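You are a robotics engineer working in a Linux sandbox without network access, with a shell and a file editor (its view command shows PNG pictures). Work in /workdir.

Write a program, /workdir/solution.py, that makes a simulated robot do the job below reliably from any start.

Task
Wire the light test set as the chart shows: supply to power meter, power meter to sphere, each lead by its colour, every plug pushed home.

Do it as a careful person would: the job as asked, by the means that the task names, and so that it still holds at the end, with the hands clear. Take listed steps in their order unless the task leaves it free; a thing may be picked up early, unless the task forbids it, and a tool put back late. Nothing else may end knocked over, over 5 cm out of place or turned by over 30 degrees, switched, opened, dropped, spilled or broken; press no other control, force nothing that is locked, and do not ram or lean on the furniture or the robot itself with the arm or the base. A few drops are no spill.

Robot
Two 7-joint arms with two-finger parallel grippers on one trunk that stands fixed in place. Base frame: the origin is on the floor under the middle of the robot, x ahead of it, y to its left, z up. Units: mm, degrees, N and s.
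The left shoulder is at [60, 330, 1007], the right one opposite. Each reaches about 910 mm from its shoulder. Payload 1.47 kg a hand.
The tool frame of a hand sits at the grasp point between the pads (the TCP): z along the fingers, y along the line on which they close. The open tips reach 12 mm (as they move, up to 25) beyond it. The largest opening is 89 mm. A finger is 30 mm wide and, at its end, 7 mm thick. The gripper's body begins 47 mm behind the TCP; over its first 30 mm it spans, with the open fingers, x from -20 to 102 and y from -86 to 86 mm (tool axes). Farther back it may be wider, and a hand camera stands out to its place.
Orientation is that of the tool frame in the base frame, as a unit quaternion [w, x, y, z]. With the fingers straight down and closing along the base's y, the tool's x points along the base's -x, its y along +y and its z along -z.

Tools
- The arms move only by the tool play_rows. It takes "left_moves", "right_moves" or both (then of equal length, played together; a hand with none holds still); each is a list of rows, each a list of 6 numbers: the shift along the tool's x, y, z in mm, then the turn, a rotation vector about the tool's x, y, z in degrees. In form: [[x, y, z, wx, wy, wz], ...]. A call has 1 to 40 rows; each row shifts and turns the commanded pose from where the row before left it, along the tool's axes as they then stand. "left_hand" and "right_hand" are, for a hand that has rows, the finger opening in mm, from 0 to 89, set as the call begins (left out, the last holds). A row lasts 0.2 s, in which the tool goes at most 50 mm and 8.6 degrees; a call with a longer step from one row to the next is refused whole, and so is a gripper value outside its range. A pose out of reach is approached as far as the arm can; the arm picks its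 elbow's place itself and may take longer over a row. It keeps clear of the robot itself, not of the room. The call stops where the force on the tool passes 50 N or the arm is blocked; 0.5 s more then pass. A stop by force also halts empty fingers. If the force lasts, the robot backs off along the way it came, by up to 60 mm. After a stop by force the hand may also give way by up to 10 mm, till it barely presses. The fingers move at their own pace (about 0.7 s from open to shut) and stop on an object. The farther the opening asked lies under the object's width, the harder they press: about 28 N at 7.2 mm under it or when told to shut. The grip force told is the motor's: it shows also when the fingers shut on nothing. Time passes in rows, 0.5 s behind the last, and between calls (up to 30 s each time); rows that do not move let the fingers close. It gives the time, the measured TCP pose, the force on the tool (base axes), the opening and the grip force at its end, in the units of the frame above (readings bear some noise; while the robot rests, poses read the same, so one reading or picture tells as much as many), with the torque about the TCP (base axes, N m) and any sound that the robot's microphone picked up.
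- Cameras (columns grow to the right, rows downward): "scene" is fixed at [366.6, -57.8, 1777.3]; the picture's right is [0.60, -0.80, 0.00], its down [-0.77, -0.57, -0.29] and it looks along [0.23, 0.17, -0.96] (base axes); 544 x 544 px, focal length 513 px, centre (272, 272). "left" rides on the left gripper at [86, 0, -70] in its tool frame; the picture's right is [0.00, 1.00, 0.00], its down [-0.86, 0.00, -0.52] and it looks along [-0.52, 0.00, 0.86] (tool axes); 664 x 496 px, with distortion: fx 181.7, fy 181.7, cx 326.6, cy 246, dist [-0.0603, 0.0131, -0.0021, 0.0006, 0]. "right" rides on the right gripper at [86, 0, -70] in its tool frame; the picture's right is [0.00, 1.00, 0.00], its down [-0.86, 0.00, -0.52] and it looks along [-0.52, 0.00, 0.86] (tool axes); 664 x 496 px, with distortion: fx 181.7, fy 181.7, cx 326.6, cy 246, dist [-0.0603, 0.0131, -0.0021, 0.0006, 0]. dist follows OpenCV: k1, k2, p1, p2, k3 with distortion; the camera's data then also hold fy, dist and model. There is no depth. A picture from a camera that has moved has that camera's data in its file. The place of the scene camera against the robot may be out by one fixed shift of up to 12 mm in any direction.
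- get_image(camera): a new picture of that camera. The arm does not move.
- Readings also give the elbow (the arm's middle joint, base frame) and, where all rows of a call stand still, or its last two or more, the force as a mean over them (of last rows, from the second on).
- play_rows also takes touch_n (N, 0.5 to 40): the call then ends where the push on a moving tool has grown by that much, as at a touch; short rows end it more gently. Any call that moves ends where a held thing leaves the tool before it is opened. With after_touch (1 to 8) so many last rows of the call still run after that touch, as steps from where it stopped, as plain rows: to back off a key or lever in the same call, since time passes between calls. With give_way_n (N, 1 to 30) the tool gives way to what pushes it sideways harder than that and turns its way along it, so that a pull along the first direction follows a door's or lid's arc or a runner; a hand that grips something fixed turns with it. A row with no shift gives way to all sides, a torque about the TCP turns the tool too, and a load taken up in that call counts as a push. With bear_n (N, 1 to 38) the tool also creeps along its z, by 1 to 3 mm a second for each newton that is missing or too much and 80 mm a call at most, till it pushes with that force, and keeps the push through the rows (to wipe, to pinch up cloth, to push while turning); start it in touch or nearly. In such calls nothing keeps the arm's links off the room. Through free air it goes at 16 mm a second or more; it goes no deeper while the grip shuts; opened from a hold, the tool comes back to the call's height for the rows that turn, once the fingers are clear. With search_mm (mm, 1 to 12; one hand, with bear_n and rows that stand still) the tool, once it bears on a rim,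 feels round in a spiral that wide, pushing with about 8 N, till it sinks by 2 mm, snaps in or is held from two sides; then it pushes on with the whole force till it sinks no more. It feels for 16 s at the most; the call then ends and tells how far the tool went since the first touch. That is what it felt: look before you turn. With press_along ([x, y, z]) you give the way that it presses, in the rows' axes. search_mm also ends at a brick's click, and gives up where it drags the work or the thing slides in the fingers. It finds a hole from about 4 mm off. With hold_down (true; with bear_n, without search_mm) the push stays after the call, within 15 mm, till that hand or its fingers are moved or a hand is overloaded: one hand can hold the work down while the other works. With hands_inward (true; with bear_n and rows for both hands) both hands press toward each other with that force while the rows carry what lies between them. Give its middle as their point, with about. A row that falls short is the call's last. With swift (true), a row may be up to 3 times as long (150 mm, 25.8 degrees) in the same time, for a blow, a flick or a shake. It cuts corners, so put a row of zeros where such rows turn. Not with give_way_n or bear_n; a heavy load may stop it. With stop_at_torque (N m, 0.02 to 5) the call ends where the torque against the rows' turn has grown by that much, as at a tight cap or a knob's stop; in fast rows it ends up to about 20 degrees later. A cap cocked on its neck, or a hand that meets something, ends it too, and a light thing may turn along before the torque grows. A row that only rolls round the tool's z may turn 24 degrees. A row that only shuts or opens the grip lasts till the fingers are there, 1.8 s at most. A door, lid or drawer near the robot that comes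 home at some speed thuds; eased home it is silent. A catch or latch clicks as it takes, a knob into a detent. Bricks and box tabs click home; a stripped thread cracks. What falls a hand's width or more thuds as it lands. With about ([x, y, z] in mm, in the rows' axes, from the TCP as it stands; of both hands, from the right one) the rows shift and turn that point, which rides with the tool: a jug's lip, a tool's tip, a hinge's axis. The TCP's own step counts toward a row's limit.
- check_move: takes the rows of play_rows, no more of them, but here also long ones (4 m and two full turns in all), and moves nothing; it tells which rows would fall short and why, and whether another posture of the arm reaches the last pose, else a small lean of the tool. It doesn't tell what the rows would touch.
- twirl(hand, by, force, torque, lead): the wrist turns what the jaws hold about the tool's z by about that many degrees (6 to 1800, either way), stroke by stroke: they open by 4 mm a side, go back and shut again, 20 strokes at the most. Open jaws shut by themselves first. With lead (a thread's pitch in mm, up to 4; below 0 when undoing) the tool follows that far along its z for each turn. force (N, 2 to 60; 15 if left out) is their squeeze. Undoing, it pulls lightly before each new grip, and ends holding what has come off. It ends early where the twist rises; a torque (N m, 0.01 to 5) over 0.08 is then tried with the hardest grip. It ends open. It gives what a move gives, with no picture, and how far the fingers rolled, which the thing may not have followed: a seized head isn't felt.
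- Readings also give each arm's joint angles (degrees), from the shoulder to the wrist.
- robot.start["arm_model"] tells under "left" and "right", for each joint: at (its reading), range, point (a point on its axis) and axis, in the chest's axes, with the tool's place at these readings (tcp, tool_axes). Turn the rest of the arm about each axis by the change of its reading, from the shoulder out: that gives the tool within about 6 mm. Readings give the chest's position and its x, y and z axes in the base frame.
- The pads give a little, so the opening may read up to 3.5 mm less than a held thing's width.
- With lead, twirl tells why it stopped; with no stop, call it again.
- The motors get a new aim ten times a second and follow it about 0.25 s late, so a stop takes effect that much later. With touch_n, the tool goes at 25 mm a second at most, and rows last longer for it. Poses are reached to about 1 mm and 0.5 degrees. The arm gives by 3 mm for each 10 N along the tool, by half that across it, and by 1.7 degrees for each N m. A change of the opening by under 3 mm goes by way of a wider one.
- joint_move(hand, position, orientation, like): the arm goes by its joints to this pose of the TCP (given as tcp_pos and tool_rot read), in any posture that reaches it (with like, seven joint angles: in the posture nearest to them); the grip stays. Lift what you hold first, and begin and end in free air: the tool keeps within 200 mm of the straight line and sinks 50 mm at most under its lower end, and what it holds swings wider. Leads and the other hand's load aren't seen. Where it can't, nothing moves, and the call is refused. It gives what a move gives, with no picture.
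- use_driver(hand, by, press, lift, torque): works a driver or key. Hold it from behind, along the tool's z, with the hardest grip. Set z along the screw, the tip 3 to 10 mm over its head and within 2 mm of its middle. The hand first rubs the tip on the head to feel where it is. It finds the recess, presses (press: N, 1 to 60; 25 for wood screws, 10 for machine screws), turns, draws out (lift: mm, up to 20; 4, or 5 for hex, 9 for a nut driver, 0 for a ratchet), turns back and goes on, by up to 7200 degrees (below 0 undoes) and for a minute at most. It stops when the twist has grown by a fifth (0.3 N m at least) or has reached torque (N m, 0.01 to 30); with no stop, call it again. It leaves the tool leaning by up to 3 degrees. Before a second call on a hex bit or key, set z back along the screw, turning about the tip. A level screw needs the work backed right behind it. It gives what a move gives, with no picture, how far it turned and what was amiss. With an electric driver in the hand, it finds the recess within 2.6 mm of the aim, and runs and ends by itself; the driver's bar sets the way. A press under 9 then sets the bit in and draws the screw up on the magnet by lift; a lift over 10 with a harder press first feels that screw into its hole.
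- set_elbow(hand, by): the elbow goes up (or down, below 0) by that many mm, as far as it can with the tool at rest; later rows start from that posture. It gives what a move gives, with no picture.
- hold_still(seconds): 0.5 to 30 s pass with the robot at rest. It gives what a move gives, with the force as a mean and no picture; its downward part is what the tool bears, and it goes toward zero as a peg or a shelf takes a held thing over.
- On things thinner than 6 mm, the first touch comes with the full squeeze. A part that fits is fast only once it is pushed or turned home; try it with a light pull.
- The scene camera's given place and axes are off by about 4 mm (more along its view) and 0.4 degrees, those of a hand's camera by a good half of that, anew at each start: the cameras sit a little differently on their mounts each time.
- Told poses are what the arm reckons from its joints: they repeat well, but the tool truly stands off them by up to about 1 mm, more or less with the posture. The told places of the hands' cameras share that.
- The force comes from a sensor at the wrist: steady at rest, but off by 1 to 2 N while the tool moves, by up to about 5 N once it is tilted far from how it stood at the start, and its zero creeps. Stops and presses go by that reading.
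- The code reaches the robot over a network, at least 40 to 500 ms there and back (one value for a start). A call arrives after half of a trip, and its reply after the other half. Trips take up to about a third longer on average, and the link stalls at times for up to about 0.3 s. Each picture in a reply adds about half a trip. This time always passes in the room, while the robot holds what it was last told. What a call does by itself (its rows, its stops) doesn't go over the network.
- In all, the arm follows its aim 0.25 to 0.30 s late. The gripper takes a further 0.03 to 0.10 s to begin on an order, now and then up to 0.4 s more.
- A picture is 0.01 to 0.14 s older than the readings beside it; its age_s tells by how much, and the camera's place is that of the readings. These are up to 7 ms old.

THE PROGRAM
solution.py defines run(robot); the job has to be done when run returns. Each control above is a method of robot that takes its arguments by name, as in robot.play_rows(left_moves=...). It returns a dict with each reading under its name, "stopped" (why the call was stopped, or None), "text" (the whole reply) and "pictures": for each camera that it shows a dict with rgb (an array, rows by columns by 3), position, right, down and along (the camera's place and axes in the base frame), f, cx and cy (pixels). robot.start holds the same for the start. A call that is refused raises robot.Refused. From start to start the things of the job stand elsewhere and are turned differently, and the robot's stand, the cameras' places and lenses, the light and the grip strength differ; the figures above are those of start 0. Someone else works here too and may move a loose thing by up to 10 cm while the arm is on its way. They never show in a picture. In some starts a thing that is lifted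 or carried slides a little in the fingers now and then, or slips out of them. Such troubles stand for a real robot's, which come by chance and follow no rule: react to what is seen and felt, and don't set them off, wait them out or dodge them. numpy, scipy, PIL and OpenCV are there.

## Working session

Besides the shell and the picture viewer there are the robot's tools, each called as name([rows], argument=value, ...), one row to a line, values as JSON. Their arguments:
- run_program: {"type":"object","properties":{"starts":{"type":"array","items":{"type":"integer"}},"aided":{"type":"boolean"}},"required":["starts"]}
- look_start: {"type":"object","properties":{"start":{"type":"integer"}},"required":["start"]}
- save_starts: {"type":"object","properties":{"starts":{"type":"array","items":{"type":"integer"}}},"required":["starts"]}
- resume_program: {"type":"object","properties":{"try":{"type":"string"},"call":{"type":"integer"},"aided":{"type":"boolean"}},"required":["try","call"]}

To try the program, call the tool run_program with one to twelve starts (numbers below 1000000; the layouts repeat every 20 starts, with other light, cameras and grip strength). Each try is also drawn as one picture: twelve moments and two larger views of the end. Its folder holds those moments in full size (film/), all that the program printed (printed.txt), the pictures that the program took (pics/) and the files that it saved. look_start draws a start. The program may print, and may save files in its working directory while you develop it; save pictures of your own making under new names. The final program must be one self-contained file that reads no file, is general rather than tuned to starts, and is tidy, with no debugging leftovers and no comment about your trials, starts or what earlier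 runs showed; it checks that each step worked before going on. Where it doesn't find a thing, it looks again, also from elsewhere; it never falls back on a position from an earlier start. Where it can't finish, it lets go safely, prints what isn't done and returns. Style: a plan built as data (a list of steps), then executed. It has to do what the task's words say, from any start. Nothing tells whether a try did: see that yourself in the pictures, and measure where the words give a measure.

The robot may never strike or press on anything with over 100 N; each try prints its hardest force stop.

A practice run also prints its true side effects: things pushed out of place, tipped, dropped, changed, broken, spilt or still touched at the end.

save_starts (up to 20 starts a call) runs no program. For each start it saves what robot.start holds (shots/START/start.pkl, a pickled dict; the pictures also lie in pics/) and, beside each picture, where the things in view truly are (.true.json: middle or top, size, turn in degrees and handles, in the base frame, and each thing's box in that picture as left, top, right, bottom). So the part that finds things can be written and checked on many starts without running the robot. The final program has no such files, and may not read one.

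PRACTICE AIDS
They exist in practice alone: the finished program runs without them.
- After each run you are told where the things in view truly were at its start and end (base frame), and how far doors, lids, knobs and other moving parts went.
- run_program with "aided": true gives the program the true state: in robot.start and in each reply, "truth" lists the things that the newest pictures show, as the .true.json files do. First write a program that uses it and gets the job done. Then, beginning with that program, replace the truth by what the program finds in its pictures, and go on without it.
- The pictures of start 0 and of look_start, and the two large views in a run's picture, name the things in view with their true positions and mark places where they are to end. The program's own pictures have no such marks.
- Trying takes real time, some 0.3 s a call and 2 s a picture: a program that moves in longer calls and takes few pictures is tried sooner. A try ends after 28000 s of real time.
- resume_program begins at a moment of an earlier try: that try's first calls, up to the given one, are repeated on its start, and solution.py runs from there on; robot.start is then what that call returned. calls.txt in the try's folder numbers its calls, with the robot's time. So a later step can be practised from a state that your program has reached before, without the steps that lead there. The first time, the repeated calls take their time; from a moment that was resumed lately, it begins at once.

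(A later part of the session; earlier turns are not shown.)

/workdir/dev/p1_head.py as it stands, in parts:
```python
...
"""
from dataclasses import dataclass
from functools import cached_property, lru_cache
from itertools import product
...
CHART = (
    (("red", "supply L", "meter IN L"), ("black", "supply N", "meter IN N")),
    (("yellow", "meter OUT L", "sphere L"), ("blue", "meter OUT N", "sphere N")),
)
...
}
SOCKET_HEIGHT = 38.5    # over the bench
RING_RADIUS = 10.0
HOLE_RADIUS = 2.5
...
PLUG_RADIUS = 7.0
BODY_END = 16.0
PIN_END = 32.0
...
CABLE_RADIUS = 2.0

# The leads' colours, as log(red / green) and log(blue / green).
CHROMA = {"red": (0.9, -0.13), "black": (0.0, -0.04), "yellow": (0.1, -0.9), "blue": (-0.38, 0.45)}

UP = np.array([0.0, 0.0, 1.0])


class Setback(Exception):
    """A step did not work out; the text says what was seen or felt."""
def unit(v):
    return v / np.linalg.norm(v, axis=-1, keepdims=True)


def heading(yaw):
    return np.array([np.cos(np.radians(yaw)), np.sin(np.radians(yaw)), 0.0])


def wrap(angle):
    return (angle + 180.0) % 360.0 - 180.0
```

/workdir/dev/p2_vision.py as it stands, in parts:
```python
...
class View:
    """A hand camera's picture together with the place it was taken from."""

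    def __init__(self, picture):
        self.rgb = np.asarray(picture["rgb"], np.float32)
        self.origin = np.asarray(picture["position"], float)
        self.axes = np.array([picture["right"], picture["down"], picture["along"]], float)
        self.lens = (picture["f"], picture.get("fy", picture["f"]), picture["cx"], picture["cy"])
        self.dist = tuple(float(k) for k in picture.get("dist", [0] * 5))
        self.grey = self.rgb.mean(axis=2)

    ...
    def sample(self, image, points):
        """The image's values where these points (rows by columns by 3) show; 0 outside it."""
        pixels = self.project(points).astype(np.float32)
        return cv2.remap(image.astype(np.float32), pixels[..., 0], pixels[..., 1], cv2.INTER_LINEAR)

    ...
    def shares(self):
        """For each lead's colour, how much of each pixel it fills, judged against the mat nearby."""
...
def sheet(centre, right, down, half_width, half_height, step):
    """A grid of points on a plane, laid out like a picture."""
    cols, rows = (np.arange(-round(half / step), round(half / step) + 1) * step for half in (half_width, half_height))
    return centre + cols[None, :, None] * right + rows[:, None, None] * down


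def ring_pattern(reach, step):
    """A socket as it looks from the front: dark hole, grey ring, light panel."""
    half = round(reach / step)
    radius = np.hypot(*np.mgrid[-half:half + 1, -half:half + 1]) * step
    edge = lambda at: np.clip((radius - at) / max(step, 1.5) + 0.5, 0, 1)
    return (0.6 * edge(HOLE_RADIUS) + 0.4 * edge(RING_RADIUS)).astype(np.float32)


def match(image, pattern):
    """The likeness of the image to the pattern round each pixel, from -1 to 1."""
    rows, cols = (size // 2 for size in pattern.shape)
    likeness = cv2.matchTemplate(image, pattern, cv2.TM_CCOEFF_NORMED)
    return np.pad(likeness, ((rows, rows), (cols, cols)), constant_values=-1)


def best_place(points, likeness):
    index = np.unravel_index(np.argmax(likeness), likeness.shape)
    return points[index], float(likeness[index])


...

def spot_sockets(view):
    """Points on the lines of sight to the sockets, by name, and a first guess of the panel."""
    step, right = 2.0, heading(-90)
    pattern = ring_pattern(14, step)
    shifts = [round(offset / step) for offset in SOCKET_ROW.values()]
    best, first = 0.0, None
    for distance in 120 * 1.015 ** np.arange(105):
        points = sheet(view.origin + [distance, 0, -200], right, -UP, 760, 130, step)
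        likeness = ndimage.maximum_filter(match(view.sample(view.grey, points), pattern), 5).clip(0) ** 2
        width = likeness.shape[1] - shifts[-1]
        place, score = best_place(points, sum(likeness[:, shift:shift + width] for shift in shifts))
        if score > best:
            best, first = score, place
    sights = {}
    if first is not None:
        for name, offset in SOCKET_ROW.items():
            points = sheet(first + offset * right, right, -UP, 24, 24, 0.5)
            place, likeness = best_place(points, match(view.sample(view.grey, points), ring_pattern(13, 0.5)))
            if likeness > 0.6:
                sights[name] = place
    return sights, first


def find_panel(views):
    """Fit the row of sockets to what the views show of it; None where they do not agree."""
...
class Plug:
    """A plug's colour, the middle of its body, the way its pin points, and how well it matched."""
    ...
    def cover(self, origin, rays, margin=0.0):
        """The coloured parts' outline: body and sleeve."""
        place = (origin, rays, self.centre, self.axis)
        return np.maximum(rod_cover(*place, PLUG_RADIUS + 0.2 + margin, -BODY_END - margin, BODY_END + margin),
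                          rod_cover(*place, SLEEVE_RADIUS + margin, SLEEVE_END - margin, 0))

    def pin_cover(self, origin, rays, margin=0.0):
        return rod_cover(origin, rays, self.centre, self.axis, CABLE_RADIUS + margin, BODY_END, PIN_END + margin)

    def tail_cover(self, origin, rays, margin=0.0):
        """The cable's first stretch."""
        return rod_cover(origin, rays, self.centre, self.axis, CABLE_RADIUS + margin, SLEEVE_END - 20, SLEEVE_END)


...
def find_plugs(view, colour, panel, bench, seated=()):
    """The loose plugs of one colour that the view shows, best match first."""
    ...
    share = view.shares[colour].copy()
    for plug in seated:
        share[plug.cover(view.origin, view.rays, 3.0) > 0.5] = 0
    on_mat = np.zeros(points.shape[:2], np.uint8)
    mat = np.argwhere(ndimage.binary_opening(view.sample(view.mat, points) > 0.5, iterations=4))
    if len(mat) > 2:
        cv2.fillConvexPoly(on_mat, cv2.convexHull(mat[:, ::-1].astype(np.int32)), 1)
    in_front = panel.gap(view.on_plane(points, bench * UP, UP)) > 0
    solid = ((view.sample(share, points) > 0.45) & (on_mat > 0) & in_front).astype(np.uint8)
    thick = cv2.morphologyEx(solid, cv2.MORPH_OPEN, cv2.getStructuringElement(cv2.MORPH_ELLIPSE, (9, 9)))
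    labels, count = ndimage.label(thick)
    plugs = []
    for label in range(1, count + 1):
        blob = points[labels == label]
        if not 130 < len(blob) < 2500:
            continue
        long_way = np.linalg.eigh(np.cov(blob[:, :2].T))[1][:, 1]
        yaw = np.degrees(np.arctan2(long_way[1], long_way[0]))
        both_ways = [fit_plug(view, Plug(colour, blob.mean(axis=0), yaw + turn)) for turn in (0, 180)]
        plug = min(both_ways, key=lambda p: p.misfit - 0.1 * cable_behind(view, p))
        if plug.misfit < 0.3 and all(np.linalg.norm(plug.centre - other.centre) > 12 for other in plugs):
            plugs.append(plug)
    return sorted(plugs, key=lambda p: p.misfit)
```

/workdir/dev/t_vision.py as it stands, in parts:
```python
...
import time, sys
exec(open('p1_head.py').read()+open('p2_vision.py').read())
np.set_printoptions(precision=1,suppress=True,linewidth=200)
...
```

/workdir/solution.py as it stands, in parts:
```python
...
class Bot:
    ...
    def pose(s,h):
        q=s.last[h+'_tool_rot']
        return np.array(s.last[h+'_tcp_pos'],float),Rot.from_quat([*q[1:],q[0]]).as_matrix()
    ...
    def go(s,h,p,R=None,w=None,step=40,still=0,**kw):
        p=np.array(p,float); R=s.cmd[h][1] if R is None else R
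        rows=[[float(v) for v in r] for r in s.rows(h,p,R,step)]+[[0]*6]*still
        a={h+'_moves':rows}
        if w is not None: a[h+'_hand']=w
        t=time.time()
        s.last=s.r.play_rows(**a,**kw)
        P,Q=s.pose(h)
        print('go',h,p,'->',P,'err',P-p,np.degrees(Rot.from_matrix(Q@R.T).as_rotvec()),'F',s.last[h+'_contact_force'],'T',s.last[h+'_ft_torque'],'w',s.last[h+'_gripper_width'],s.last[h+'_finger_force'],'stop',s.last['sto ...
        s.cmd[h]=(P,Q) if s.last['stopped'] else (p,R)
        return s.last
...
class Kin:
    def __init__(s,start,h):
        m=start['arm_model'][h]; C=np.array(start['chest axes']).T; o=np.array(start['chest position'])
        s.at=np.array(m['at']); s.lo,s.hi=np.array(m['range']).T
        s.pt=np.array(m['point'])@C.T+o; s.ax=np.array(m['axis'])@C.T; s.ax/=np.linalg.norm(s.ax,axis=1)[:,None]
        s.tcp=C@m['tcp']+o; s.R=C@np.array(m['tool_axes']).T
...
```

View /workdir/dev/m1.png

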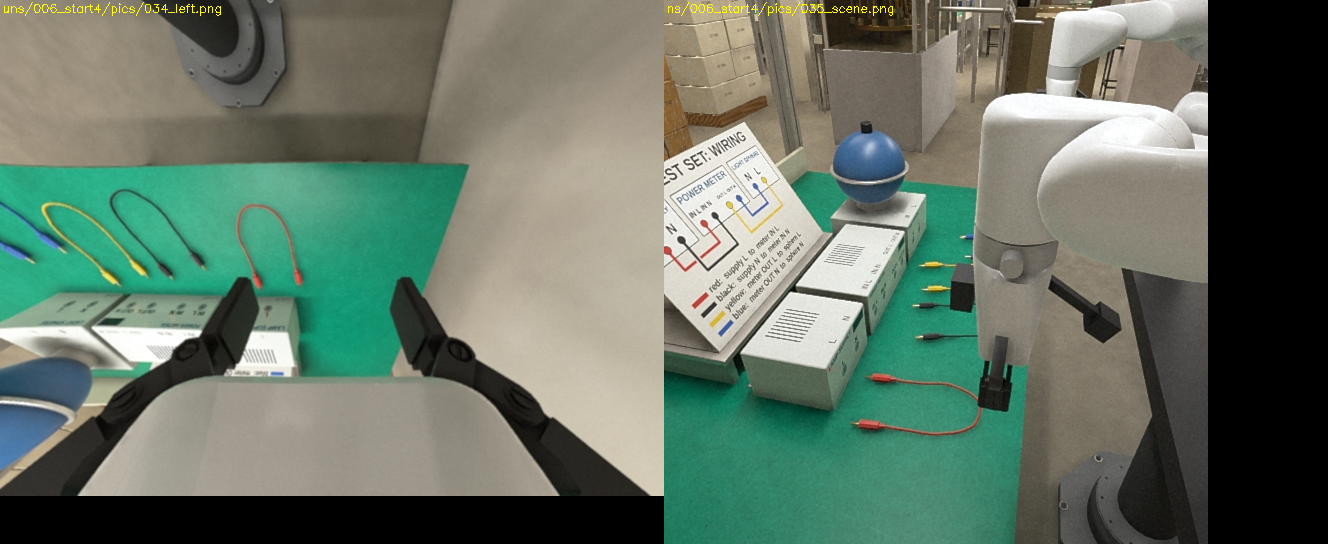

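View /workdir/runs/006_start4/film.png

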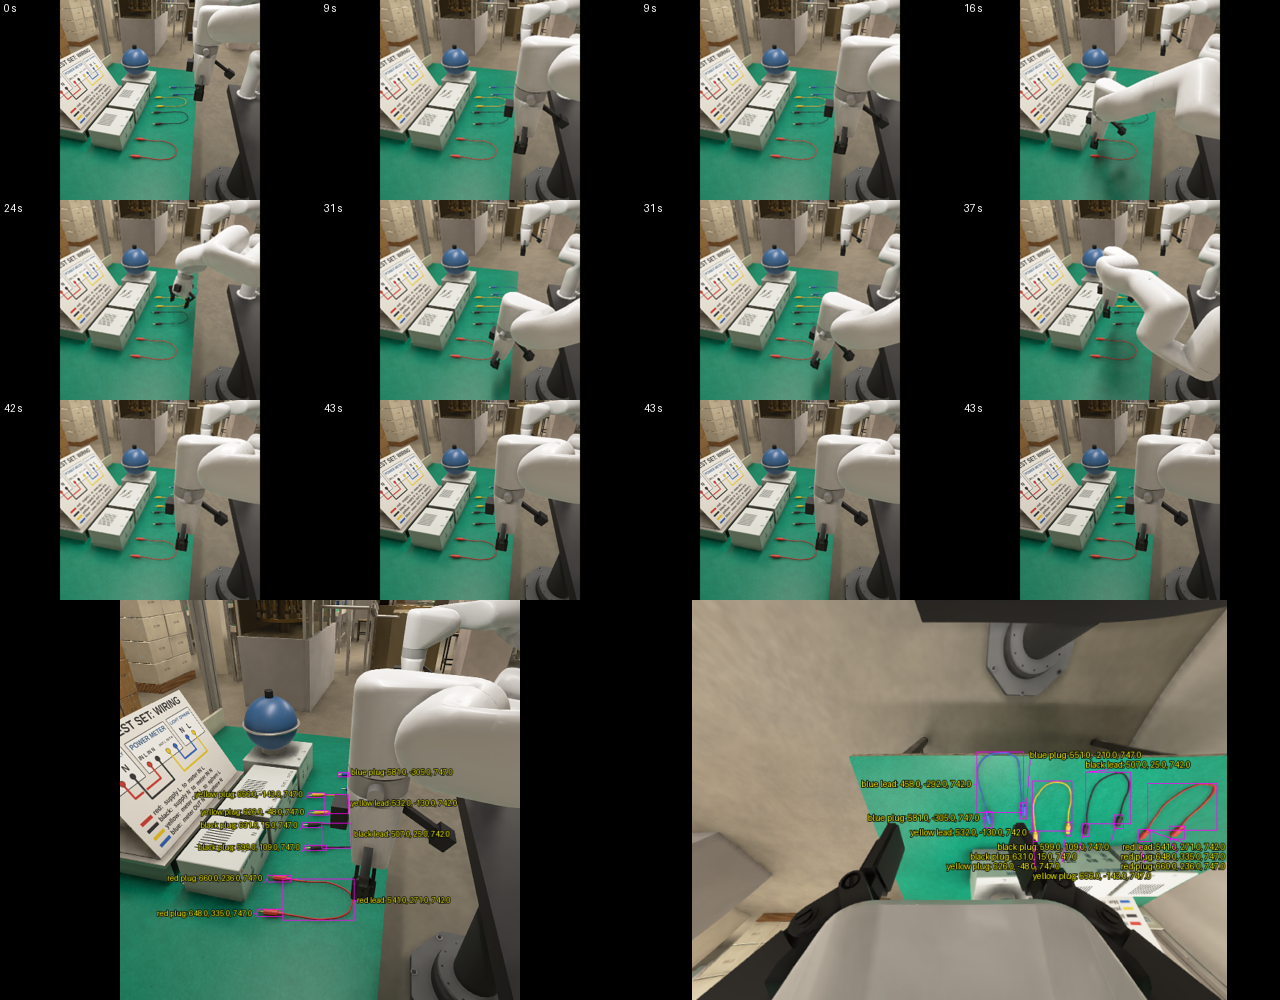

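```bash
cd /workdir/dev; python - <<'E'
s=open('p1_head.py').read()
s=s.replace("from dataclasses import dataclass\n","from dataclasses import dataclass, replace\n")
s=s.replace('''# The leads' colours''','''# A finger, with the gripper nearly shut.
FINGER_END = 25.0    # beyond the TCP
FINGER_HALF_WIDTH = 15.0
FINGER_THICKNESS = 7.0

# The leads' colours''')
s=s.replace('''SOCKET_HEIGHT = 38.5    # over the bench
''','''SOCKET_HEIGHT = 38.5    # over the bench, as are the next two
CASE_HEIGHT = 105.0
SPHERE_HEIGHT = 200.0
SPHERE_DEPTH = 140.0    # behind the sockets
SPHERE_RADIUS = 96.0
''')
s=s.replace("UP = np.array([0.0, 0.0, 1.0])\n","UP = np.array([0.0, 0.0, 1.0])\n")
open('p1_head.py','w').write(s)
s=open('p2_vision.py').read()
s=s.replace('''    def __init__(self, picture):
        self.rgb = np.asarray(picture["rgb"], np.float32)
        self.origin = np.asarray(picture["position"], float)
''','''    def __init__(self, picture, mount_error=0.0):
        self.rgb = np.asarray(picture["rgb"], np.float32)
        self.origin = np.asarray(picture["position"], float) + mount_error
''')
s=s.replace('''def spot_sockets(view):''','''def find_fingertips(view, position, frame):
    """How far the camera truly sits from its told place, judged by the shut fingers; None if unclear."""
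    step = 0.2
    tip = position + frame @ [FINGER_HALF_WIDTH, 0, FINGER_END]
    across, outward = np.meshgrid(np.arange(-60, 61) * step, np.arange(-40, 41) * step)
    pattern = np.clip(np.maximum(np.abs(across) - FINGER_THICKNESS, outward) / 1.5 + 0.5, 0, 1).astype(np.float32)
    points = sheet(tip, frame[:, 1], frame[:, 2], 22, 24, step)
    place, likeness = best_place(points, match(view.sample(view.grey, points), pattern))
    sight = unit(tip - view.origin)
    return tip - place - ((tip - place) @ sight) * sight if likeness > 0.85 else None


def find_hole(view, panel, socket):
    """The socket's hole as it shows between the fingers; None if it does not."""
    points = sheet(panel.socket(socket), panel.right, -UP, 11, 12, 0.2)
    place, likeness = best_place(points, match(view.sample(view.grey, points), ring_pattern(5, 0.2)))
    return place if likeness > 0.7 else None


def spot_sockets(view):''')
open('p2_vision.py','w').write(s)
E
cat > p3_arms.py <<'E'

# ------------------------------------------------------------------------ arms

STILL = [0.0] * 6
REST_PLACE = (400.0, 400.0, 1000.0)    # of the left hand; the right one mirrors it
REST_JOINTS = [-123.0, 48.0, 128.0, 133.0, -36.0, 82.0, -158.0]    # elbow out, so the wrist can turn
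ELBOW_SWING = 50.0


@dataclass
class Pose:
    """A place of the TCP. The fingers point down and lean towards the heading; the camera is behind."""
    position: np.ndarray
    yaw: float = 0.0
    tilt: float = 0.0

    @property
    def frame(self):
        return Rotation.from_euler("yz", [-self.tilt, self.yaw], degrees=True).as_matrix() * [-1, 1, -1]

    def moved(self, shift):
        return replace(self, position=self.position + shift)

    def at_height(self, z):
        return self.moved((z - self.position[2]) * UP)

    def steps_to(self, goal, shift, turn):
        """Poses on the straight way to the goal, no more than shift and turn apart."""
        way, yaw, tilt = goal.position - self.position, goal.yaw - self.yaw, goal.tilt - self.tilt
        count = int(max(np.linalg.norm(way) / shift, np.hypot(yaw, tilt) / turn)) + 1
        return [Pose(self.position + part * way, self.yaw + part * yaw, self.tilt + part * tilt)
                for part in np.arange(1, count + 1) / count]


class Arm:
    """One arm with its hand and camera."""

    def __init__(self, robot, side):
        self.robot, self.side = robot, side
        self.outward = 1.0 if side == "left" else -1.0
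        self.reply = robot.start
        self.mount_error = np.zeros(3)    # of the camera, in the tool's axes

    def reading(self, name):
        return np.asarray(self.reply[f"{self.side}_{name}"], float)

    @property
    def position(self):
        return self.reading("tcp_pos")

    @property
    def frame(self):
        return Rotation.from_quat(np.roll(self.reading("tool_rot"), -1)).as_matrix()

    @property
    def pose(self):
        """The measured pose, its heading counted the way the wrist has turned."""
        frame = self.frame
        yaw = np.degrees(np.arctan2(-frame[0, 1], frame[1, 1]))
        middle = 100.0 * self.outward
        return Pose(self.position, middle + wrap(yaw - middle), np.degrees(np.arctan2(-frame[2, 0], -frame[2, 2])))

    @property
    def width(self):
        return float(self.reading("gripper_width"))

    def rows_through(self, route, shift, turn):
        rows, last, frame = [], self.pose, self.frame
        askew = Rotation.from_matrix(frame.T @ last.frame).as_rotvec(degrees=True)
        if np.linalg.norm(askew) > 1.0:
            count = int(np.linalg.norm(askew) / turn) + 1
            rows, frame = [[0, 0, 0, *askew / count]] * count, last.frame
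        for goal in route:
            for pose in last.steps_to(goal, shift, turn):
                rows.append([*frame.T @ (pose.position - last.position),
                             *Rotation.from_matrix(frame.T @ pose.frame).as_rotvec(degrees=True)])
                last, frame = pose, pose.frame
        return rows

    def as_moves(self, rows):
        return {f"{self.side}_moves": [[float(value) for value in row] for row in rows]}

    def play(self, rows, opening=None, **options):
        """Play any number of rows; tells why the arm stopped, if it did."""
        if opening is not None:
            options[f"{self.side}_hand"] = float(opening)
        for start in range(0, len(rows), 40):
            self.reply = self.robot.play_rows(**self.as_moves(rows[start:start + 40]), **options)
            if self.reply["stopped"]:
                break
        return self.reply["stopped"]

    def reaches(self, route):
        rows = self.rows_through(route, 300.0, 60.0)
        return "every row is in reach" in self.robot.check_move(**self.as_moves(rows))["text"]

    def go(self, *route, opening=None, pace=40.0, within=2.5):
        """Move through free air, and close up on the last pose until it is met."""
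        for _ in range(3):
            stopped = self.play(self.rows_through(route, pace, 7.0) + [STILL], opening)
            if stopped:
                raise Setback(f"the {self.side} arm was stopped: {stopped}")
            route = route[-1:]
            miss = np.linalg.norm(route[0].position - self.position)
            if miss < within:
                return
        if miss > 3.0:
            raise Setback(f"the {self.side} arm stays {miss:.0f} mm short of its aim")

    def shift(self, way, pace=5.0, **options):
        """Shift the aim without turning; fit for use in contact."""
        count = int(np.linalg.norm(way) / pace) + 1
        return self.play([[*self.frame.T @ way / count, 0, 0, 0]] * count, **options)

    def feel(self, way, force=3.0):
        """Creep along the way; tells whether something was met."""
        return bool(self.shift(way, pace=1.5, touch_n=force))

    def press(self, direction, force, **options):
        """Bear on in a direction; tells whether something snapped."""
        self.play([STILL] * 5, bear_n=force, press_along=(self.frame.T @ direction).tolist(), **options)
        return any(line.startswith("heard") and "snap" in line for line in self.reply["text"].splitlines())

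    def set_fingers(self, opening):
        self.play([STILL] * 3, opening)

    def look(self):
        picture = self.robot.get_image(camera=self.side)["pictures"][self.side]
        return View(picture, self.frame @ self.mount_error)

    def spread_elbow(self):
        """Swing the elbow outward again where it has crept up."""
        shoulder = np.asarray(self.robot.start["arm_model"][self.side]["point"][0]) + self.reply["chest position"]
        reach = unit(self.position - 230.0 * self.frame[:, 2] - shoulder)
        up = UP - reach[2] * reach
        elbow = self.reading("elbow") - shoulder
        high, wide = elbow @ unit(up), elbow @ np.cross(unit(up), reach) * self.outward
        if 0 < np.degrees(np.arctan2(wide, high)) < ELBOW_SWING - 12:
            drop = (np.hypot(high, wide) * np.cos(np.radians(ELBOW_SWING)) - high) * np.linalg.norm(up)
            self.reply = self.robot.set_elbow(hand=self.side, by=float(drop))

    def rest(self):
        """Go to the resting place at the side, and take the resting posture there."""
        place = Pose(np.array(REST_PLACE) * [1, self.outward, 1])
        self.play(self.rows_through([place], 40.0, 7.0))
        if np.abs(self.reading("joint angles") - REST_JOINTS).max() > 25:
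            self.reply = self.robot.joint_move(
                hand=self.side, position=place.position.tolist(), like=REST_JOINTS,
                orientation=np.roll(Rotation.from_matrix(place.frame).as_quat(), 1).tolist())
        self.go(place)

E
cat > p4_job.py <<'E'

# ---------------------------------------------------------------------- grasps

HOVER = 60.0        # the hand looks at a plug, and carries it, from this far up
LOOKOUT = 160.0     # the TCP's height over the bench between plugs
STANDOFF = 50.0     # from the pin's tip to the socket, while lining up

# Points on the outside of the gripper, its camera and the wrist, in the tool's axes.
HAND_OUTLINE = np.array([(x, y * side, z) for side in (-1, 0, 1) for x, y, z in (
    (-15, 22, 25), (15, 22, 25), (-18, 45, -25), (18, 45, -25), (-20, 58, -50), (20, 58, -50),
    (-38, 50, -80), (38, 50, -80), (-62, 35, -85), (-62, 35, -120), (-45, 45, -160), (45, 45, -160),
    (-45, 45, -220), (45, 45, -220), (102, 22, -52), (115, 22, -80), (100, 22, -100))], float)


@dataclass
class Grasp:
    """A way to hold a plug from above."""
    opening: float = 26.0
    tilt: float = 10.0
    along: float = -5.0        # the pads' middle on the plug's axis
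    clearance: float = 1.2     # the fingertips' height over the bench
    turn: float = 0.0          # the hand's heading less the plug's

    def pose(self, plug):
        """Where the hand is when it holds a plug at this place."""
        tilt = np.radians(self.tilt)
        depth = FINGER_END + (self.clearance - PLUG_RADIUS + FINGER_HALF_WIDTH * np.sin(tilt)) / np.cos(tilt)
        pose = Pose(plug.centre + self.along * plug.axis, plug.yaw + self.turn, self.tilt)
        return pose.moved(-depth * pose.frame[:, 2])

    def hover(self, plug):
        return self.pose(plug).moved(HOVER * UP + 10.0 * heading(plug.yaw + self.turn))

    def obstacles(self, view, plug):
        """The areas, in square mm, of cables and of thicker things where the fingers come down and shut."""
        middle = plug.centre + self.along * plug.axis - (PLUG_RADIUS - CABLE_RADIUS) * UP
        points = sheet(middle, heading(plug.yaw - 90), plug.axis, 36, 36, 1.0)
        rays = unit(points - view.origin)
        own = np.maximum(plug.cover(view.origin, rays, 2.0), plug.tail_cover(view.origin, rays, 2.5)) > 0.5
        own |= plug.pin_cover(view.origin, rays, 2.0) > 0.5
        taken = (view.sample(sum(view.shares.values()), points) > 0.4) & ~own
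        thick = cv2.morphologyEx(taken.astype(np.uint8), cv2.MORPH_OPEN, disc(9)) > 0
        rows, cols = np.abs(np.indices(taken.shape) - 36)
        swept = (rows <= FINGER_HALF_WIDTH + 1) & (cols <= self.opening / 2 + FINGER_THICKNESS + 1)
        return int((taken & swept).sum()), int((thick & swept).sum())


# Holds firm enough to push a plug home, best first.
FIRM_GRASPS = [Grasp(opening, tilt) for tilt in (10.0, 15.0) for opening in (26.0, 21.0)]
# Holds that pass over cables, good for laying a plug down elsewhere: on the body, then on the sleeve.
LIGHT_GRASPS = [Grasp(opening, tilt, along, 4.8) for tilt in (4.0, 12.0)
                for along, opening in ((-5.0, 26.0), (-5.0, 21.0), (-20.0, 21.0), (-34.0, 16.0))]


# --------------------------------------------------------------------- the job

TRIES = 8           # for each plug
PUSH = 18.0         # N
HARD_PUSH = 26.0    # N


class Job:
    """What is known of the test set, and the steps that wire it."""

    def __init__(self, robot):
        self.robot = robot
        self.arms = [Arm(robot, "left"), Arm(robot, "right")]
        self.arm = self.arms[0]    # the one at work; the other rests
        self.panel = None
        self.bench = None          # its height
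        self.wired = {}            # socket: colour
        self.last_seen = {}        # colour: place
        self.grasp = None          # how a plug is being held

    # Getting about

    def use(self, arm):
        if arm is not self.arm:
            self.arm.rest()
            self.arm = arm

    def arms_for(self, y):
        """Both arms, the better one for work at this place across the bench first."""
        return sorted(self.arms, key=lambda arm: -y * arm.outward - 50.0 * (arm is self.arm))

    def is_clear(self, route):
        """Whether the hand keeps off the instruments all along the route."""
        poses = route[:1] + [pose for a, b in zip(route, route[1:]) for pose in a.steps_to(b, 20.0, 10.0)]
        points = np.concatenate([pose.position + HAND_OUTLINE @ pose.frame.T for pose in poses])
        sphere = (self.panel.socket("sphere N") + self.panel.socket("sphere L")) / 2
        sphere = sphere + SPHERE_DEPTH * self.panel.inward + (SPHERE_HEIGHT - SOCKET_HEIGHT) * UP
        off_cases = np.maximum(self.panel.gap(points), points[:, 2] - self.bench - CASE_HEIGHT)
        return min(off_cases.min(), np.linalg.norm(points - sphere, axis=1).min() - SPHERE_RADIUS) > 4.0

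    def lookout(self, pose):
        """A high pose near this one, from which the hand can go anywhere."""
        back = max(0.0, 60.0 - self.panel.gap(pose.position))
        return pose.at_height(self.bench + LOOKOUT).moved(-back * self.panel.inward)

    def in_socket(self, colour, socket, gap=-(PIN_END - BODY_END)):
        """A plug in line with a socket, with this gap before its pin; pushed home if none is given."""
        return Plug(colour, self.panel.socket(socket) - (gap + PIN_END) * self.panel.inward, self.panel.yaw)

    def look_down(self, y, gap=60.0):
        self.use(self.arms_for(y)[0])
        place = self.panel.first + (self.panel.first[1] - y) * self.panel.right - gap * self.panel.inward
        self.arm.go(Pose(place, self.panel.yaw, 5.0).at_height(self.bench + LOOKOUT), opening=26.0)
        self.arm.spread_elbow()
        return self.arm.look()

    # Finding things

    def get_ready(self):
        """Put both arms at rest and sight each camera in on its own fingertips."""
        for arm in sorted(self.arms, key=lambda arm: -arm.position[1] * arm.outward):
            arm.rest()
            arm.set_fingers(0.0)
            rest = arm.pose
            for shift in ([0, 0, 0], [-50, 40 * arm.outward, -60], [30, -80 * arm.outward, -60]):
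                arm.go(rest.moved(np.array(shift, float)))
                error = find_fingertips(arm.look(), arm.position, arm.frame)
                if error is not None:
                    arm.mount_error = arm.frame.T @ error
                    break
            arm.go(rest)

    def find_sockets(self):
        for x, y, z in ((470, 150, 950), (430, 100, 920), (450, 240, 980)):
            views = []
            for arm in self.arms[::-1]:
                self.use(arm)
                arm.go(Pose(np.array([x, y * arm.outward, z], float), 0.0, 30.0), opening=89.0)
                views.append(arm.look())
            self.panel = find_panel(views)
            if self.panel is not None:
                self.bench = self.panel.first[2] - SOCKET_HEIGHT
                return
        raise Setback("the row of sockets is not to be seen")

    def loose_plugs(self, view, colour):
        seated = [self.in_socket(other, socket) for socket, other in self.wired.items()]
        return find_plugs(view, colour, self.panel, self.bench, seated)

    def locate(self, colour, sockets):
        """The lead's loose plugs, each with a view of it from above; looks along the bench if need be."""
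        y = self.last_seen.get(colour, np.mean([self.panel.socket(socket) for socket in sockets], axis=0))[1]
        found = []
        for count, (aside, gap) in enumerate(product((0, -200, 200, -400, 400), (60, 170))):
            if len(found) >= len(sockets) or (found and count >= 6):
                break
            if abs(y + aside) < 520:
                view = self.look_down(y + aside, gap)
                for plug in self.loose_plugs(view, colour):
                    if all(np.linalg.norm(plug.centre - other.centre) > 20 for other, _ in found):
                        found.append((plug, view))
        if not found:
            raise Setback(f"no loose {colour} plug is to be seen")
        found = sorted(found, key=lambda item: item[0].misfit)[:len(sockets)]
        self.last_seen[colour] = np.mean([plug.centre for plug, _ in found], axis=0)
        return found

    def pairings(self, found, sockets):
        """Each plug with its socket, so that the lead does not cross itself; least pull on the other end first."""
        if len(found) < 2:
            plug, view = found[0]
            return [(plug, view, min(sockets, key=lambda s: np.linalg.norm(self.panel.socket(s) - plug.centre)))]
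        left, right = sorted(found, key=lambda item: -item[0].centre[1])
        pulls = [np.linalg.norm(self.panel.socket(socket) - other[0].centre)
                 for socket, other in zip(sockets, (right, left))]
        pairs = [(*left, sockets[0]), (*right, sockets[1])]
        return pairs if pulls[0] <= pulls[1] else pairs[::-1]

    # Choosing a hold

    def carry_route(self, grasp, plug, goal):
        start, end = grasp.pose(plug), grasp.pose(goal)
        top = self.bench + PLUG_RADIUS + HOVER
        return [start.moved((top - plug.centre[2]) * UP), end.moved((top - goal.centre[2]) * UP), end]

    def is_possible(self, grasp, plug, goal, beyond=()):
        """Whether the arm at work can take the plug so and bring it to the goal."""
        hover = grasp.hover(plug)
        route = [self.lookout(hover), hover, grasp.pose(plug), *self.carry_route(grasp, plug, goal)]
        return self.is_clear(route) and self.arm.reaches(route + list(beyond))

    def arms_for_plug(self, plug, goal):
        """A wrist turns farther outward than inward, so the plug's heading counts as well as its place."""
        return self.arms_for((plug.centre[1] + goal.centre[1]) / 2 + np.clip(1.5 * plug.yaw, -150, 150))

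    def firm_grasp(self, plug, view, socket):
        """A hold that brings the plug right into the socket, with its arm put to work; None if there is none."""
        grasps = [grasp for grasp in FIRM_GRASPS if grasp.obstacles(view, plug)[0] < 12]
        goal, home = self.in_socket(plug.colour, socket, STANDOFF), self.in_socket(plug.colour, socket, -26.0)
        for arm in self.arms_for_plug(plug, goal) if grasps else ():
            self.use(arm)
            for grasp in grasps:
                if self.is_possible(grasp, plug, goal, [grasp.pose(home)]):
                    return grasp
        return None

    def free_places(self, plug, view, socket):
        """Bare spots on the mat for the plug, the handiest for the socket first."""
        wish = self.in_socket(plug.colour, socket, 100.0).centre
        wish[2] = plug.centre[2]
        points = sheet((wish + plug.centre) / 2, self.panel.right, self.panel.inward, 300, 200, 2.0)
        bare = view.sample(view.mat | (view.shares[plug.colour] > 0.2), points) > 0.5
        room = ndimage.uniform_filter(bare.astype(float), (37, 27))
        gap, moved = self.panel.gap(points), np.linalg.norm(points - plug.centre, axis=2)
        cost = 3000 * (1 - room) + np.linalg.norm(points - wish, axis=2) + 0.5 * moved
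        cost[(gap < 80) | (gap > 190) | (moved < 25)] = np.inf
        for _ in range(3):
            place, _ = best_place(points, -cost)
            cost[np.linalg.norm(points - place, axis=2) < 60] = np.inf
            yield place

    def light_grasp(self, plug, view, socket):
        """A hold and a better place for a plug that cannot be taken firmly, with the arm put to work."""
        def hindrance(grasp):
            cables, plugs = grasp.obstacles(view, plug)
            return 0 if plugs < 5 else plugs + cables

        grasps = sorted(LIGHT_GRASPS, key=hindrance)[:5]
        places = list(self.free_places(plug, view, socket))
        for arm in self.arms_for_plug(plug, replace(plug, centre=places[0])):
            self.use(arm)
            for part, grasp, turn, place in product((0.0, 0.5), grasps, (0.0, 180.0 * arm.outward), places):
                turned, goal = replace(grasp, turn=turn), Plug(plug.colour, place, part * plug.yaw)
                if -60 < (plug.yaw + turn) * arm.outward < 200 and self.is_possible(turned, plug, goal):
                    return turned, goal
        raise Setback(f"there is no way to get at the {plug.colour} plug")

    # Handling a plug

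    def sight(self, plug, grasp):
        """Hover over the plug and look again, since it may have been moved."""
        hover = grasp.hover(plug)
        self.arm.go(self.lookout(hover), hover, opening=grasp.opening)
        view = self.arm.look()
        for seen in self.loose_plugs(view, plug.colour):
            if np.linalg.norm(seen.centre - plug.centre) < 15 and abs(wrap(seen.yaw - plug.yaw)) < 15:
                return replace(seen, yaw=plug.yaw + wrap(seen.yaw - plug.yaw)), view
        raise Setback(f"the {plug.colour} plug is no longer where it was seen")

    def take(self, plug, grasp):
        """Feel down to the bench astride the plug and grip it; tells the hold as it came about."""
        arm, pose = self.arm, grasp.pose(plug)
        arm.go(pose.moved(22.0 * UP), opening=grasp.opening, pace=20.0, within=1.0)
        if grasp.clearance > 2 * CABLE_RADIUS:
            if arm.feel(pose.position - arm.position) and arm.position[2] > pose.position[2] + 3.0:
                raise Setback("a finger came down on something")
        else:
            touched = arm.feel(pose.position - arm.position - 9.0 * UP)
            rise = arm.position[2] + grasp.clearance - pose.position[2]
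            if not touched or rise > 5.0:
                raise Setback("the fingers did not come down on the bench")
            self.bench += rise
            self.panel.first[2] = self.bench + SOCKET_HEIGHT
            arm.go(pose.moved(rise * UP), within=0.6)
        self.grasp = grasp
        arm.set_fingers(0.0)
        least = 2 * PLUG_RADIUS - 2.5 if grasp.along > -BODY_END else CABLE_RADIUS
        if not least < arm.width < 2 * PLUG_RADIUS + 1.5:
            raise Setback(f"the fingers shut to {arm.width:.1f} mm, which is not a plug's width")

    def carry(self, plug, goal):
        width = self.arm.width
        self.arm.go(*self.carry_route(self.grasp, plug, goal), pace=20.0, within=0.8)
        if self.arm.width < width - 4.0:
            raise Setback(f"the {plug.colour} plug has slipped out of the fingers")

    def let_go(self):
        self.arm.set_fingers(self.grasp.opening)
        self.grasp = None

    def withdraw(self):
        """Draw the empty hand back from the panel and up."""
        pose = self.arm.pose
        back = pose.moved(-np.clip(45.0 - self.panel.gap(pose.position), 0.0, 6.0) * self.panel.inward)
        self.arm.go(back, back.moved(30.0 * UP), self.lookout(back), pace=25.0)

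    def put_down(self):
        """Lay a held plug on the bench, away from the panel."""
        arm = self.arm
        if arm.width > CABLE_RADIUS:
            arm.shift(-max(0.0, 90.0 - self.panel.gap(arm.position)) * self.panel.inward)
            lying = self.grasp.pose(Plug("", (self.bench + PLUG_RADIUS) * UP, 0.0))
            arm.feel((lying.position[2] - arm.position[2]) * UP)
        self.let_go()

    def line_up(self, colour, socket):
        """The hand's pose that puts the pin on the hole, as the camera sees it."""
        for gap in (STANDOFF, 25.0):
            self.arm.go(self.grasp.pose(self.in_socket(colour, socket, gap)), pace=20.0, within=0.8)
            hole = find_hole(self.arm.look(), self.panel, socket)
            if hole is not None:
                aside = (hole - self.panel.socket(socket)) @ self.panel.right
                return self.grasp.pose(self.in_socket(colour, socket, 0.0)).moved(aside * self.panel.right)
        raise Setback(f"the hole of {socket} is not to be seen")

    def push_home(self, socket):
        """Feel the pin into the hole, push until it snaps, and try it with a light pull."""
        arm, inward = self.arm, self.panel.inward
        if not arm.press(inward, PUSH, search_mm=5.0) and not arm.press(inward, HARD_PUSH):
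            raise Setback(f"no snap at {socket}")
        self.ease_off()
        seated = arm.position
        arm.shift(-3.0 * inward, pace=1.0)
        if (seated - arm.position) @ inward > 5.0:
            raise Setback(f"the plug in {socket} does not hold")
        self.ease_off()

    def ease_off(self):
        """Take the load off a hand that holds a seated plug."""
        self.arm.play([STILL] * 4, give_way_n=1.5)

    def insert(self, colour, socket):
        on_hole = self.line_up(colour, socket)
        self.arm.go(on_hole.moved(-9.0 * self.panel.inward), pace=15.0, within=0.4)
        self.arm.feel(30.0 * self.panel.inward)
        self.push_home(socket)
        self.wired[socket] = colour
        self.let_go()

    def plug_in_one(self, colour, sockets):
        """Bring one of the lead's loose plugs home, or else to where it can be taken better."""
        pairs = self.pairings(self.locate(colour, sockets), sockets)
        for plug, view, socket in pairs:
            grasp = self.firm_grasp(plug, view, socket)
            if grasp is not None:
                plug, view = self.sight(plug, grasp)
                self.take(plug, grasp)
                self.carry(plug, self.in_socket(colour, socket, STANDOFF))
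                self.insert(colour, socket)
                return
        plug, view, socket = pairs[0]
        grasp, goal = self.light_grasp(plug, view, socket)
        plug, _ = self.sight(plug, grasp)
        self.take(plug, grasp)
        self.carry(plug, replace(goal, centre=goal.centre + 12.0 * UP))
        self.put_down()

    def connect(self, colour, *sockets):
        for _ in range(TRIES * len(sockets)):
            empty = [socket for socket in sockets if socket not in self.wired]
            if not empty:
                return
            try:
                self.plug_in_one(colour, empty)
            except (Setback, self.robot.Refused) as setback:
                print(f"{colour} lead: {setback}; trying again")
                if self.grasp is not None:
                    self.put_down()
            self.withdraw()
        if any(socket not in self.wired for socket in sockets):
            raise Setback(f"the {colour} lead would not go in")

    def clear_away(self):
        self.arm.rest()


def make_plan():
    """The job as a list of steps: (what it is, action, arguments)."""
    leads = [lead for stage in CHART for lead in stage]
    return [
        ("get the hands ready", Job.get_ready, ()),
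        ("find the sockets", Job.find_sockets, ()),
        *((f"{colour} lead between {left} and {right}", Job.connect, (colour, left, right))
          for colour, left, right in leads),
        ("clear the hands", Job.clear_away, ()),
    ]


def run(robot):
    job, plan = Job(robot), make_plan()
    for number, (name, action, arguments) in enumerate(plan):
        try:
            action(job, *arguments)
        except (Setback, robot.Refused) as setback:
            print(f"Stopped: {setback}. Not done: {'; '.join(step[0] for step in plan[number:])}.")
            return
    print("All four leads are wired as the chart shows.")
E
python - <<'E'
s=open('/workdir/dev/p2_vision.py').read()
s=s.replace("cv2.getStructuringElement(cv2.MORPH_ELLIPSE, (9, 9)))","disc(9))")
s=s.replace('''def match(image, pattern):''','''def disc(size):
    return cv2.getStructuringElement(cv2.MORPH_ELLIPSE, (size, size))


def match(image, pattern):''')
s=s.replace("    solid = ((view.sample(share, points) > 0.45) & (on_mat > 0) & in_front).astype(np.uint8)\n","""    steep = np.linalg.norm(points - foot, axis=2) < 1.3 * (view.origin[2] - level)
    solid = ((view.sample(share, points) > 0.45) & (on_mat > 0) & in_front).astype(np.uint8)
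""")
s=s.replace("        if not 130 < len(blob) < 2500:\n","        if not 130 < len(blob) < 2500 or steep[labels == label].mean() < 0.5:\n")
open('/workdir/dev/p2_vision.py','w').write(s)
E
cat > p9_debug.py <<'E'


# ======================= development hook (not part of the final program)
import pickle as _pickle, time as _time, traceback as _tb, builtins as _bi
np.set_printoptions(precision=1, suppress=True, linewidth=220)
_run = run
_LOG = None
_TRUTH = [None]
_DATA = []
_T = [0.0]
def _log(*a):
    _bi.print(f"[{_T[0]:6.1f}]", *a, file=_LOG, flush=True)
def print(*a):
    _log("PRINT", *a)
    _bi.print(*[str(x)[:110] for x in a])
class _Spy:
    def __init__(s, r): s._r = r; s.start = r.start; s.Refused = r.Refused; s.n = 0
    def __getattr__(s, name):
        f = getattr(s._r, name)
        def call(**k):
            r = f(**k); s.n += 1
            if r.get("truth"): _TRUTH[0] = r["truth"]
            if "time_s" in r: _T[0] = r["time_s"]
            if name == "check_move":
                if "every row" not in r["text"]: _log("    check", r["text"][:160].replace("\n", " | "))
            elif name == "get_image":
                _log("    picture", k, s.n)
            else:
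                h = k.get("hand") or ("left" if "left_moves" in k else "right")
                o = {a: b for a, b in k.items() if "moves" not in a and a not in ("press_along", "like", "orientation", "position", "hand")}
                extra = [l for l in r["text"].splitlines() if l.startswith("heard") or "went" in l]
                R = Rotation.from_quat(np.roll(r[h + "_tool_rot"], -1)).as_matrix()
                _log(f"    #{s.n}", name, h[0], len(k.get(h + "_moves", [])), o, "p", np.array(r[h + "_tcp_pos"]),
                     "ytr", np.degrees([np.arctan2(-R[0, 1], R[1, 1]), np.arctan2(-R[2, 0], -R[2, 2]), R[2, 1]]),
                     "F", np.array(r[h + "_contact_force"]), "w", r[h + "_gripper_width"], "J7", r[h + "_joint angles"][6], (r["stopped"] or "")[:70], *extra)
            return r
        return call
def _true(colour, near):
    T = [t for t in (_TRUTH[0] or []) if t["name"] == colour + " plug"]
    if not T: return None
    t = min(T, key=lambda t: np.linalg.norm(np.array(t["centre"]) - near))
    return np.array(t["centre"]) - 3 * heading(t["yaw"] + 90), wrap(t["yaw"] + 90)
def _short(x):
    if isinstance(x, Plug):
        t = _true(x.colour, x.centre)
        e = "" if t is None or x.misfit == 0 else f" err({(x.centre - t[0]) @ x.axis:.1f},{(x.centre - t[0]) @ heading(x.yaw + 90):.1f},{x.centre[2] - t[0][2]:.1f},{wrap(x.yaw - t[1]):.1f})"
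        return f"<{x.colour} {x.centre} {x.yaw:.0f} m{x.misfit:.2f}{e}>"
    if isinstance(x, (list, tuple)): return "[" + ", ".join(_short(v) for v in x) + "]"
    if isinstance(x, (View, Job, Arm)): return ""
    if isinstance(x, Grasp): return f"G(o{x.opening:.0f} t{x.tilt:.0f} a{x.along:.0f} c{x.clearance} r{x.turn:.0f})"
    return str(x)
def _trace(owner, name):
    f = getattr(owner, name) if owner else globals()[name]
    def g(*a, **k):
        if owner is Job: _log(">", name, _short(a[1:]))
        r = f(*a, **k)
        if r is not None: _log("<", name, _short(r))
        return r
    setattr(owner, name, g) if owner else globals().__setitem__(name, g)
for _n in ("locate", "firm_grasp", "light_grasp", "sight", "take", "carry", "put_down", "line_up", "push_home", "withdraw", "inspect", "reseat"):
    if hasattr(Job, _n): _trace(Job, _n)
for _n in ("find_fingertips", "find_hole", "find_panel", "find_slide", "shows_plug"):
    if _n in globals(): _trace(None, _n)
_look = Arm.look
def _look2(self):
    import sys
    v = _look(self); fr = sys._getframe(1); tag = fr.f_code.co_name
    job = fr.f_locals.get("self")
    d = dict(tag=tag, side=self.side, png=cv2.imencode(".png", v.rgb.astype(np.uint8))[1], position=v.origin, right=v.axes[0], down=v.axes[1], along=v.axes[2],
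             f=v.lens[0], fy=v.lens[1], cx=v.lens[2], cy=v.lens[3], dist=v.dist, tcp=self.position, frame=self.frame, truth=_TRUTH[0], time=_T[0], n=self.robot.n,
             colour=fr.f_locals.get("colour"), socket=fr.f_locals.get("socket"))
    if isinstance(job, Job) and job.panel is not None:
        d.update(first=job.panel.first.copy(), yaw=job.panel.yaw, bench=job.bench, wired=dict(job.wired), grasp=job.grasp and vars(job.grasp).copy())
        if job.grasp is not None and d["colour"]:
            t = _true(d["colour"], self.position)
            if t is not None:
                nominal = job.grasp.pose(Plug("", np.zeros(3), self.pose.yaw))
                _log("    INHAND true-nominal", t[0] - (self.position - nominal.position), "yaw", round(t[1], 1))
    _DATA.append(d)
    return v
Arm.look = _look2
def run(robot):
    global _LOG
    _LOG = open("log.txt", "w"); t0 = _time.time()
    try:
        _run(_Spy(robot))
    except Exception:
        _log(_tb.format_exc()); _bi.print("CRASH", _tb.format_exc()[-400:])
    _log("real seconds", round(_time.time() - t0))
    _pickle.dump(_DATA, open("data.pkl", "wb"))
E
cat > build.sh <<'E'
#!/bin/bash
cd /workdir/dev
if [ "$1" = final ]; then cat p1_head.py p2_vision.py p3_arms.py p4_job.py > ../solution.py
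else cat p1_head.py p2_vision.py p3_arms.py p4_job.py p9_debug.py > ../solution.py; fi
python -c "import ast;ast.parse(open('/workdir/solution.py').read())" && wc -l ../solution.py
E
chmod +x build.sh; ./build.sh
```

```text
1006 ../solution.py
```

run_program(starts=[4], aided=true)

```text
start 4: the program ran to its end; ended at 468 s after 313 calls; force stops 0; side effects: none; picture: runs/007_start4/film.png
truly, at the start (base frame, mm): red lead middle [541.0, 271.0, 742.0]; red plug middle [648.0, 335.0, 747.0], turned -83.0 degrees; red plug middle [660.0, 236.0, 747.0], turned -83.0 degrees; black lead middle [507.0, 25.0, 742.0]; black plug middle [599.0, 109.0, 747.0], turned -71.0 degrees; black plug middle [631.0, 15.0, 747.0], turned -71.0 degrees; yellow lead middle [532.0, -130.0, 742.0]; yellow plug middle [626.0, -48.0, 747.0], turned -72.0 degrees; yellow plug middle [656.0, -143.0, 747.0], turned -72.0 degrees; blue lead middle [458.0, -292.0, 742.0]; blue plug middle [551.0, -210.0, 747.0], turned -73.0 degrees; blue plug middle [581.0, -305.0, 747.0], turned -73.0 degrees
truly, at the end (base frame, mm): red lead middle [595.0, 176.0, 759.0]; red plug middle [702.0, 260.0, 780.0], turned -90.0 degrees; red plug middle [702.0, 95.0, 780.0], turned -91.0 degrees; black lead middle [551.0, 38.0, 752.0]; black plug middle [602.0, 110.0, 747.0], turned -79.0 degrees; black plug middle [702.0, 40.0, 780.0], turned -90.0 degrees; yellow lead middle [532.0, -130.0, 742.0]; yellow plug middle [626.0, -48.0, 747.0], turned -72.0 degrees; yellow plug middle [656.0, -143.0, 747.0], turned -72.0 degrees; blue lead middle [458.0, -292.0, 742.0]; blue plug middle [551.0, -210.0, 747.0], turned -73.0 degrees; blue plug middle [581.0, -305.0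, 747.0], turned -73.0 degrees; wiring chart middle [1019.0, 90.0, 943.0], turned -90.0 degrees
black lead: the fingers did not come down on the bench; trying again
black lead: the black plug is no longer where it was seen; trying again
black lead: the black plug is no longer where it was seen; trying again
black lead: the black plug is no longer where it was seen; trying again
black lead: the black plug is no longer where it was seen; trying again
black lead: the black plug is no longer where it was seen; trying again
black lead: the black plug is no longer where it was seen; trying again
black lead: the black plug is no longer where it was seen; trying again
black lead: the black plug is no longer where it was seen; trying again
black lead: the black plug is no longer where it was seen; trying again
black lead: the black plug is no longer where it was seen; trying again
black lead: the black plug is no longer where it was seen; trying again
black lead: the black plug is no longer where it was seen; trying again
black lead: the black plug is no longer where it was seen; trying again
black lead: the fingers shut to 2.8 mm, which is not a plug's width; trying again
Stopped: the black lead would not go in. Not done: black lead between supply N and meter IN N; yellow lead bet
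```

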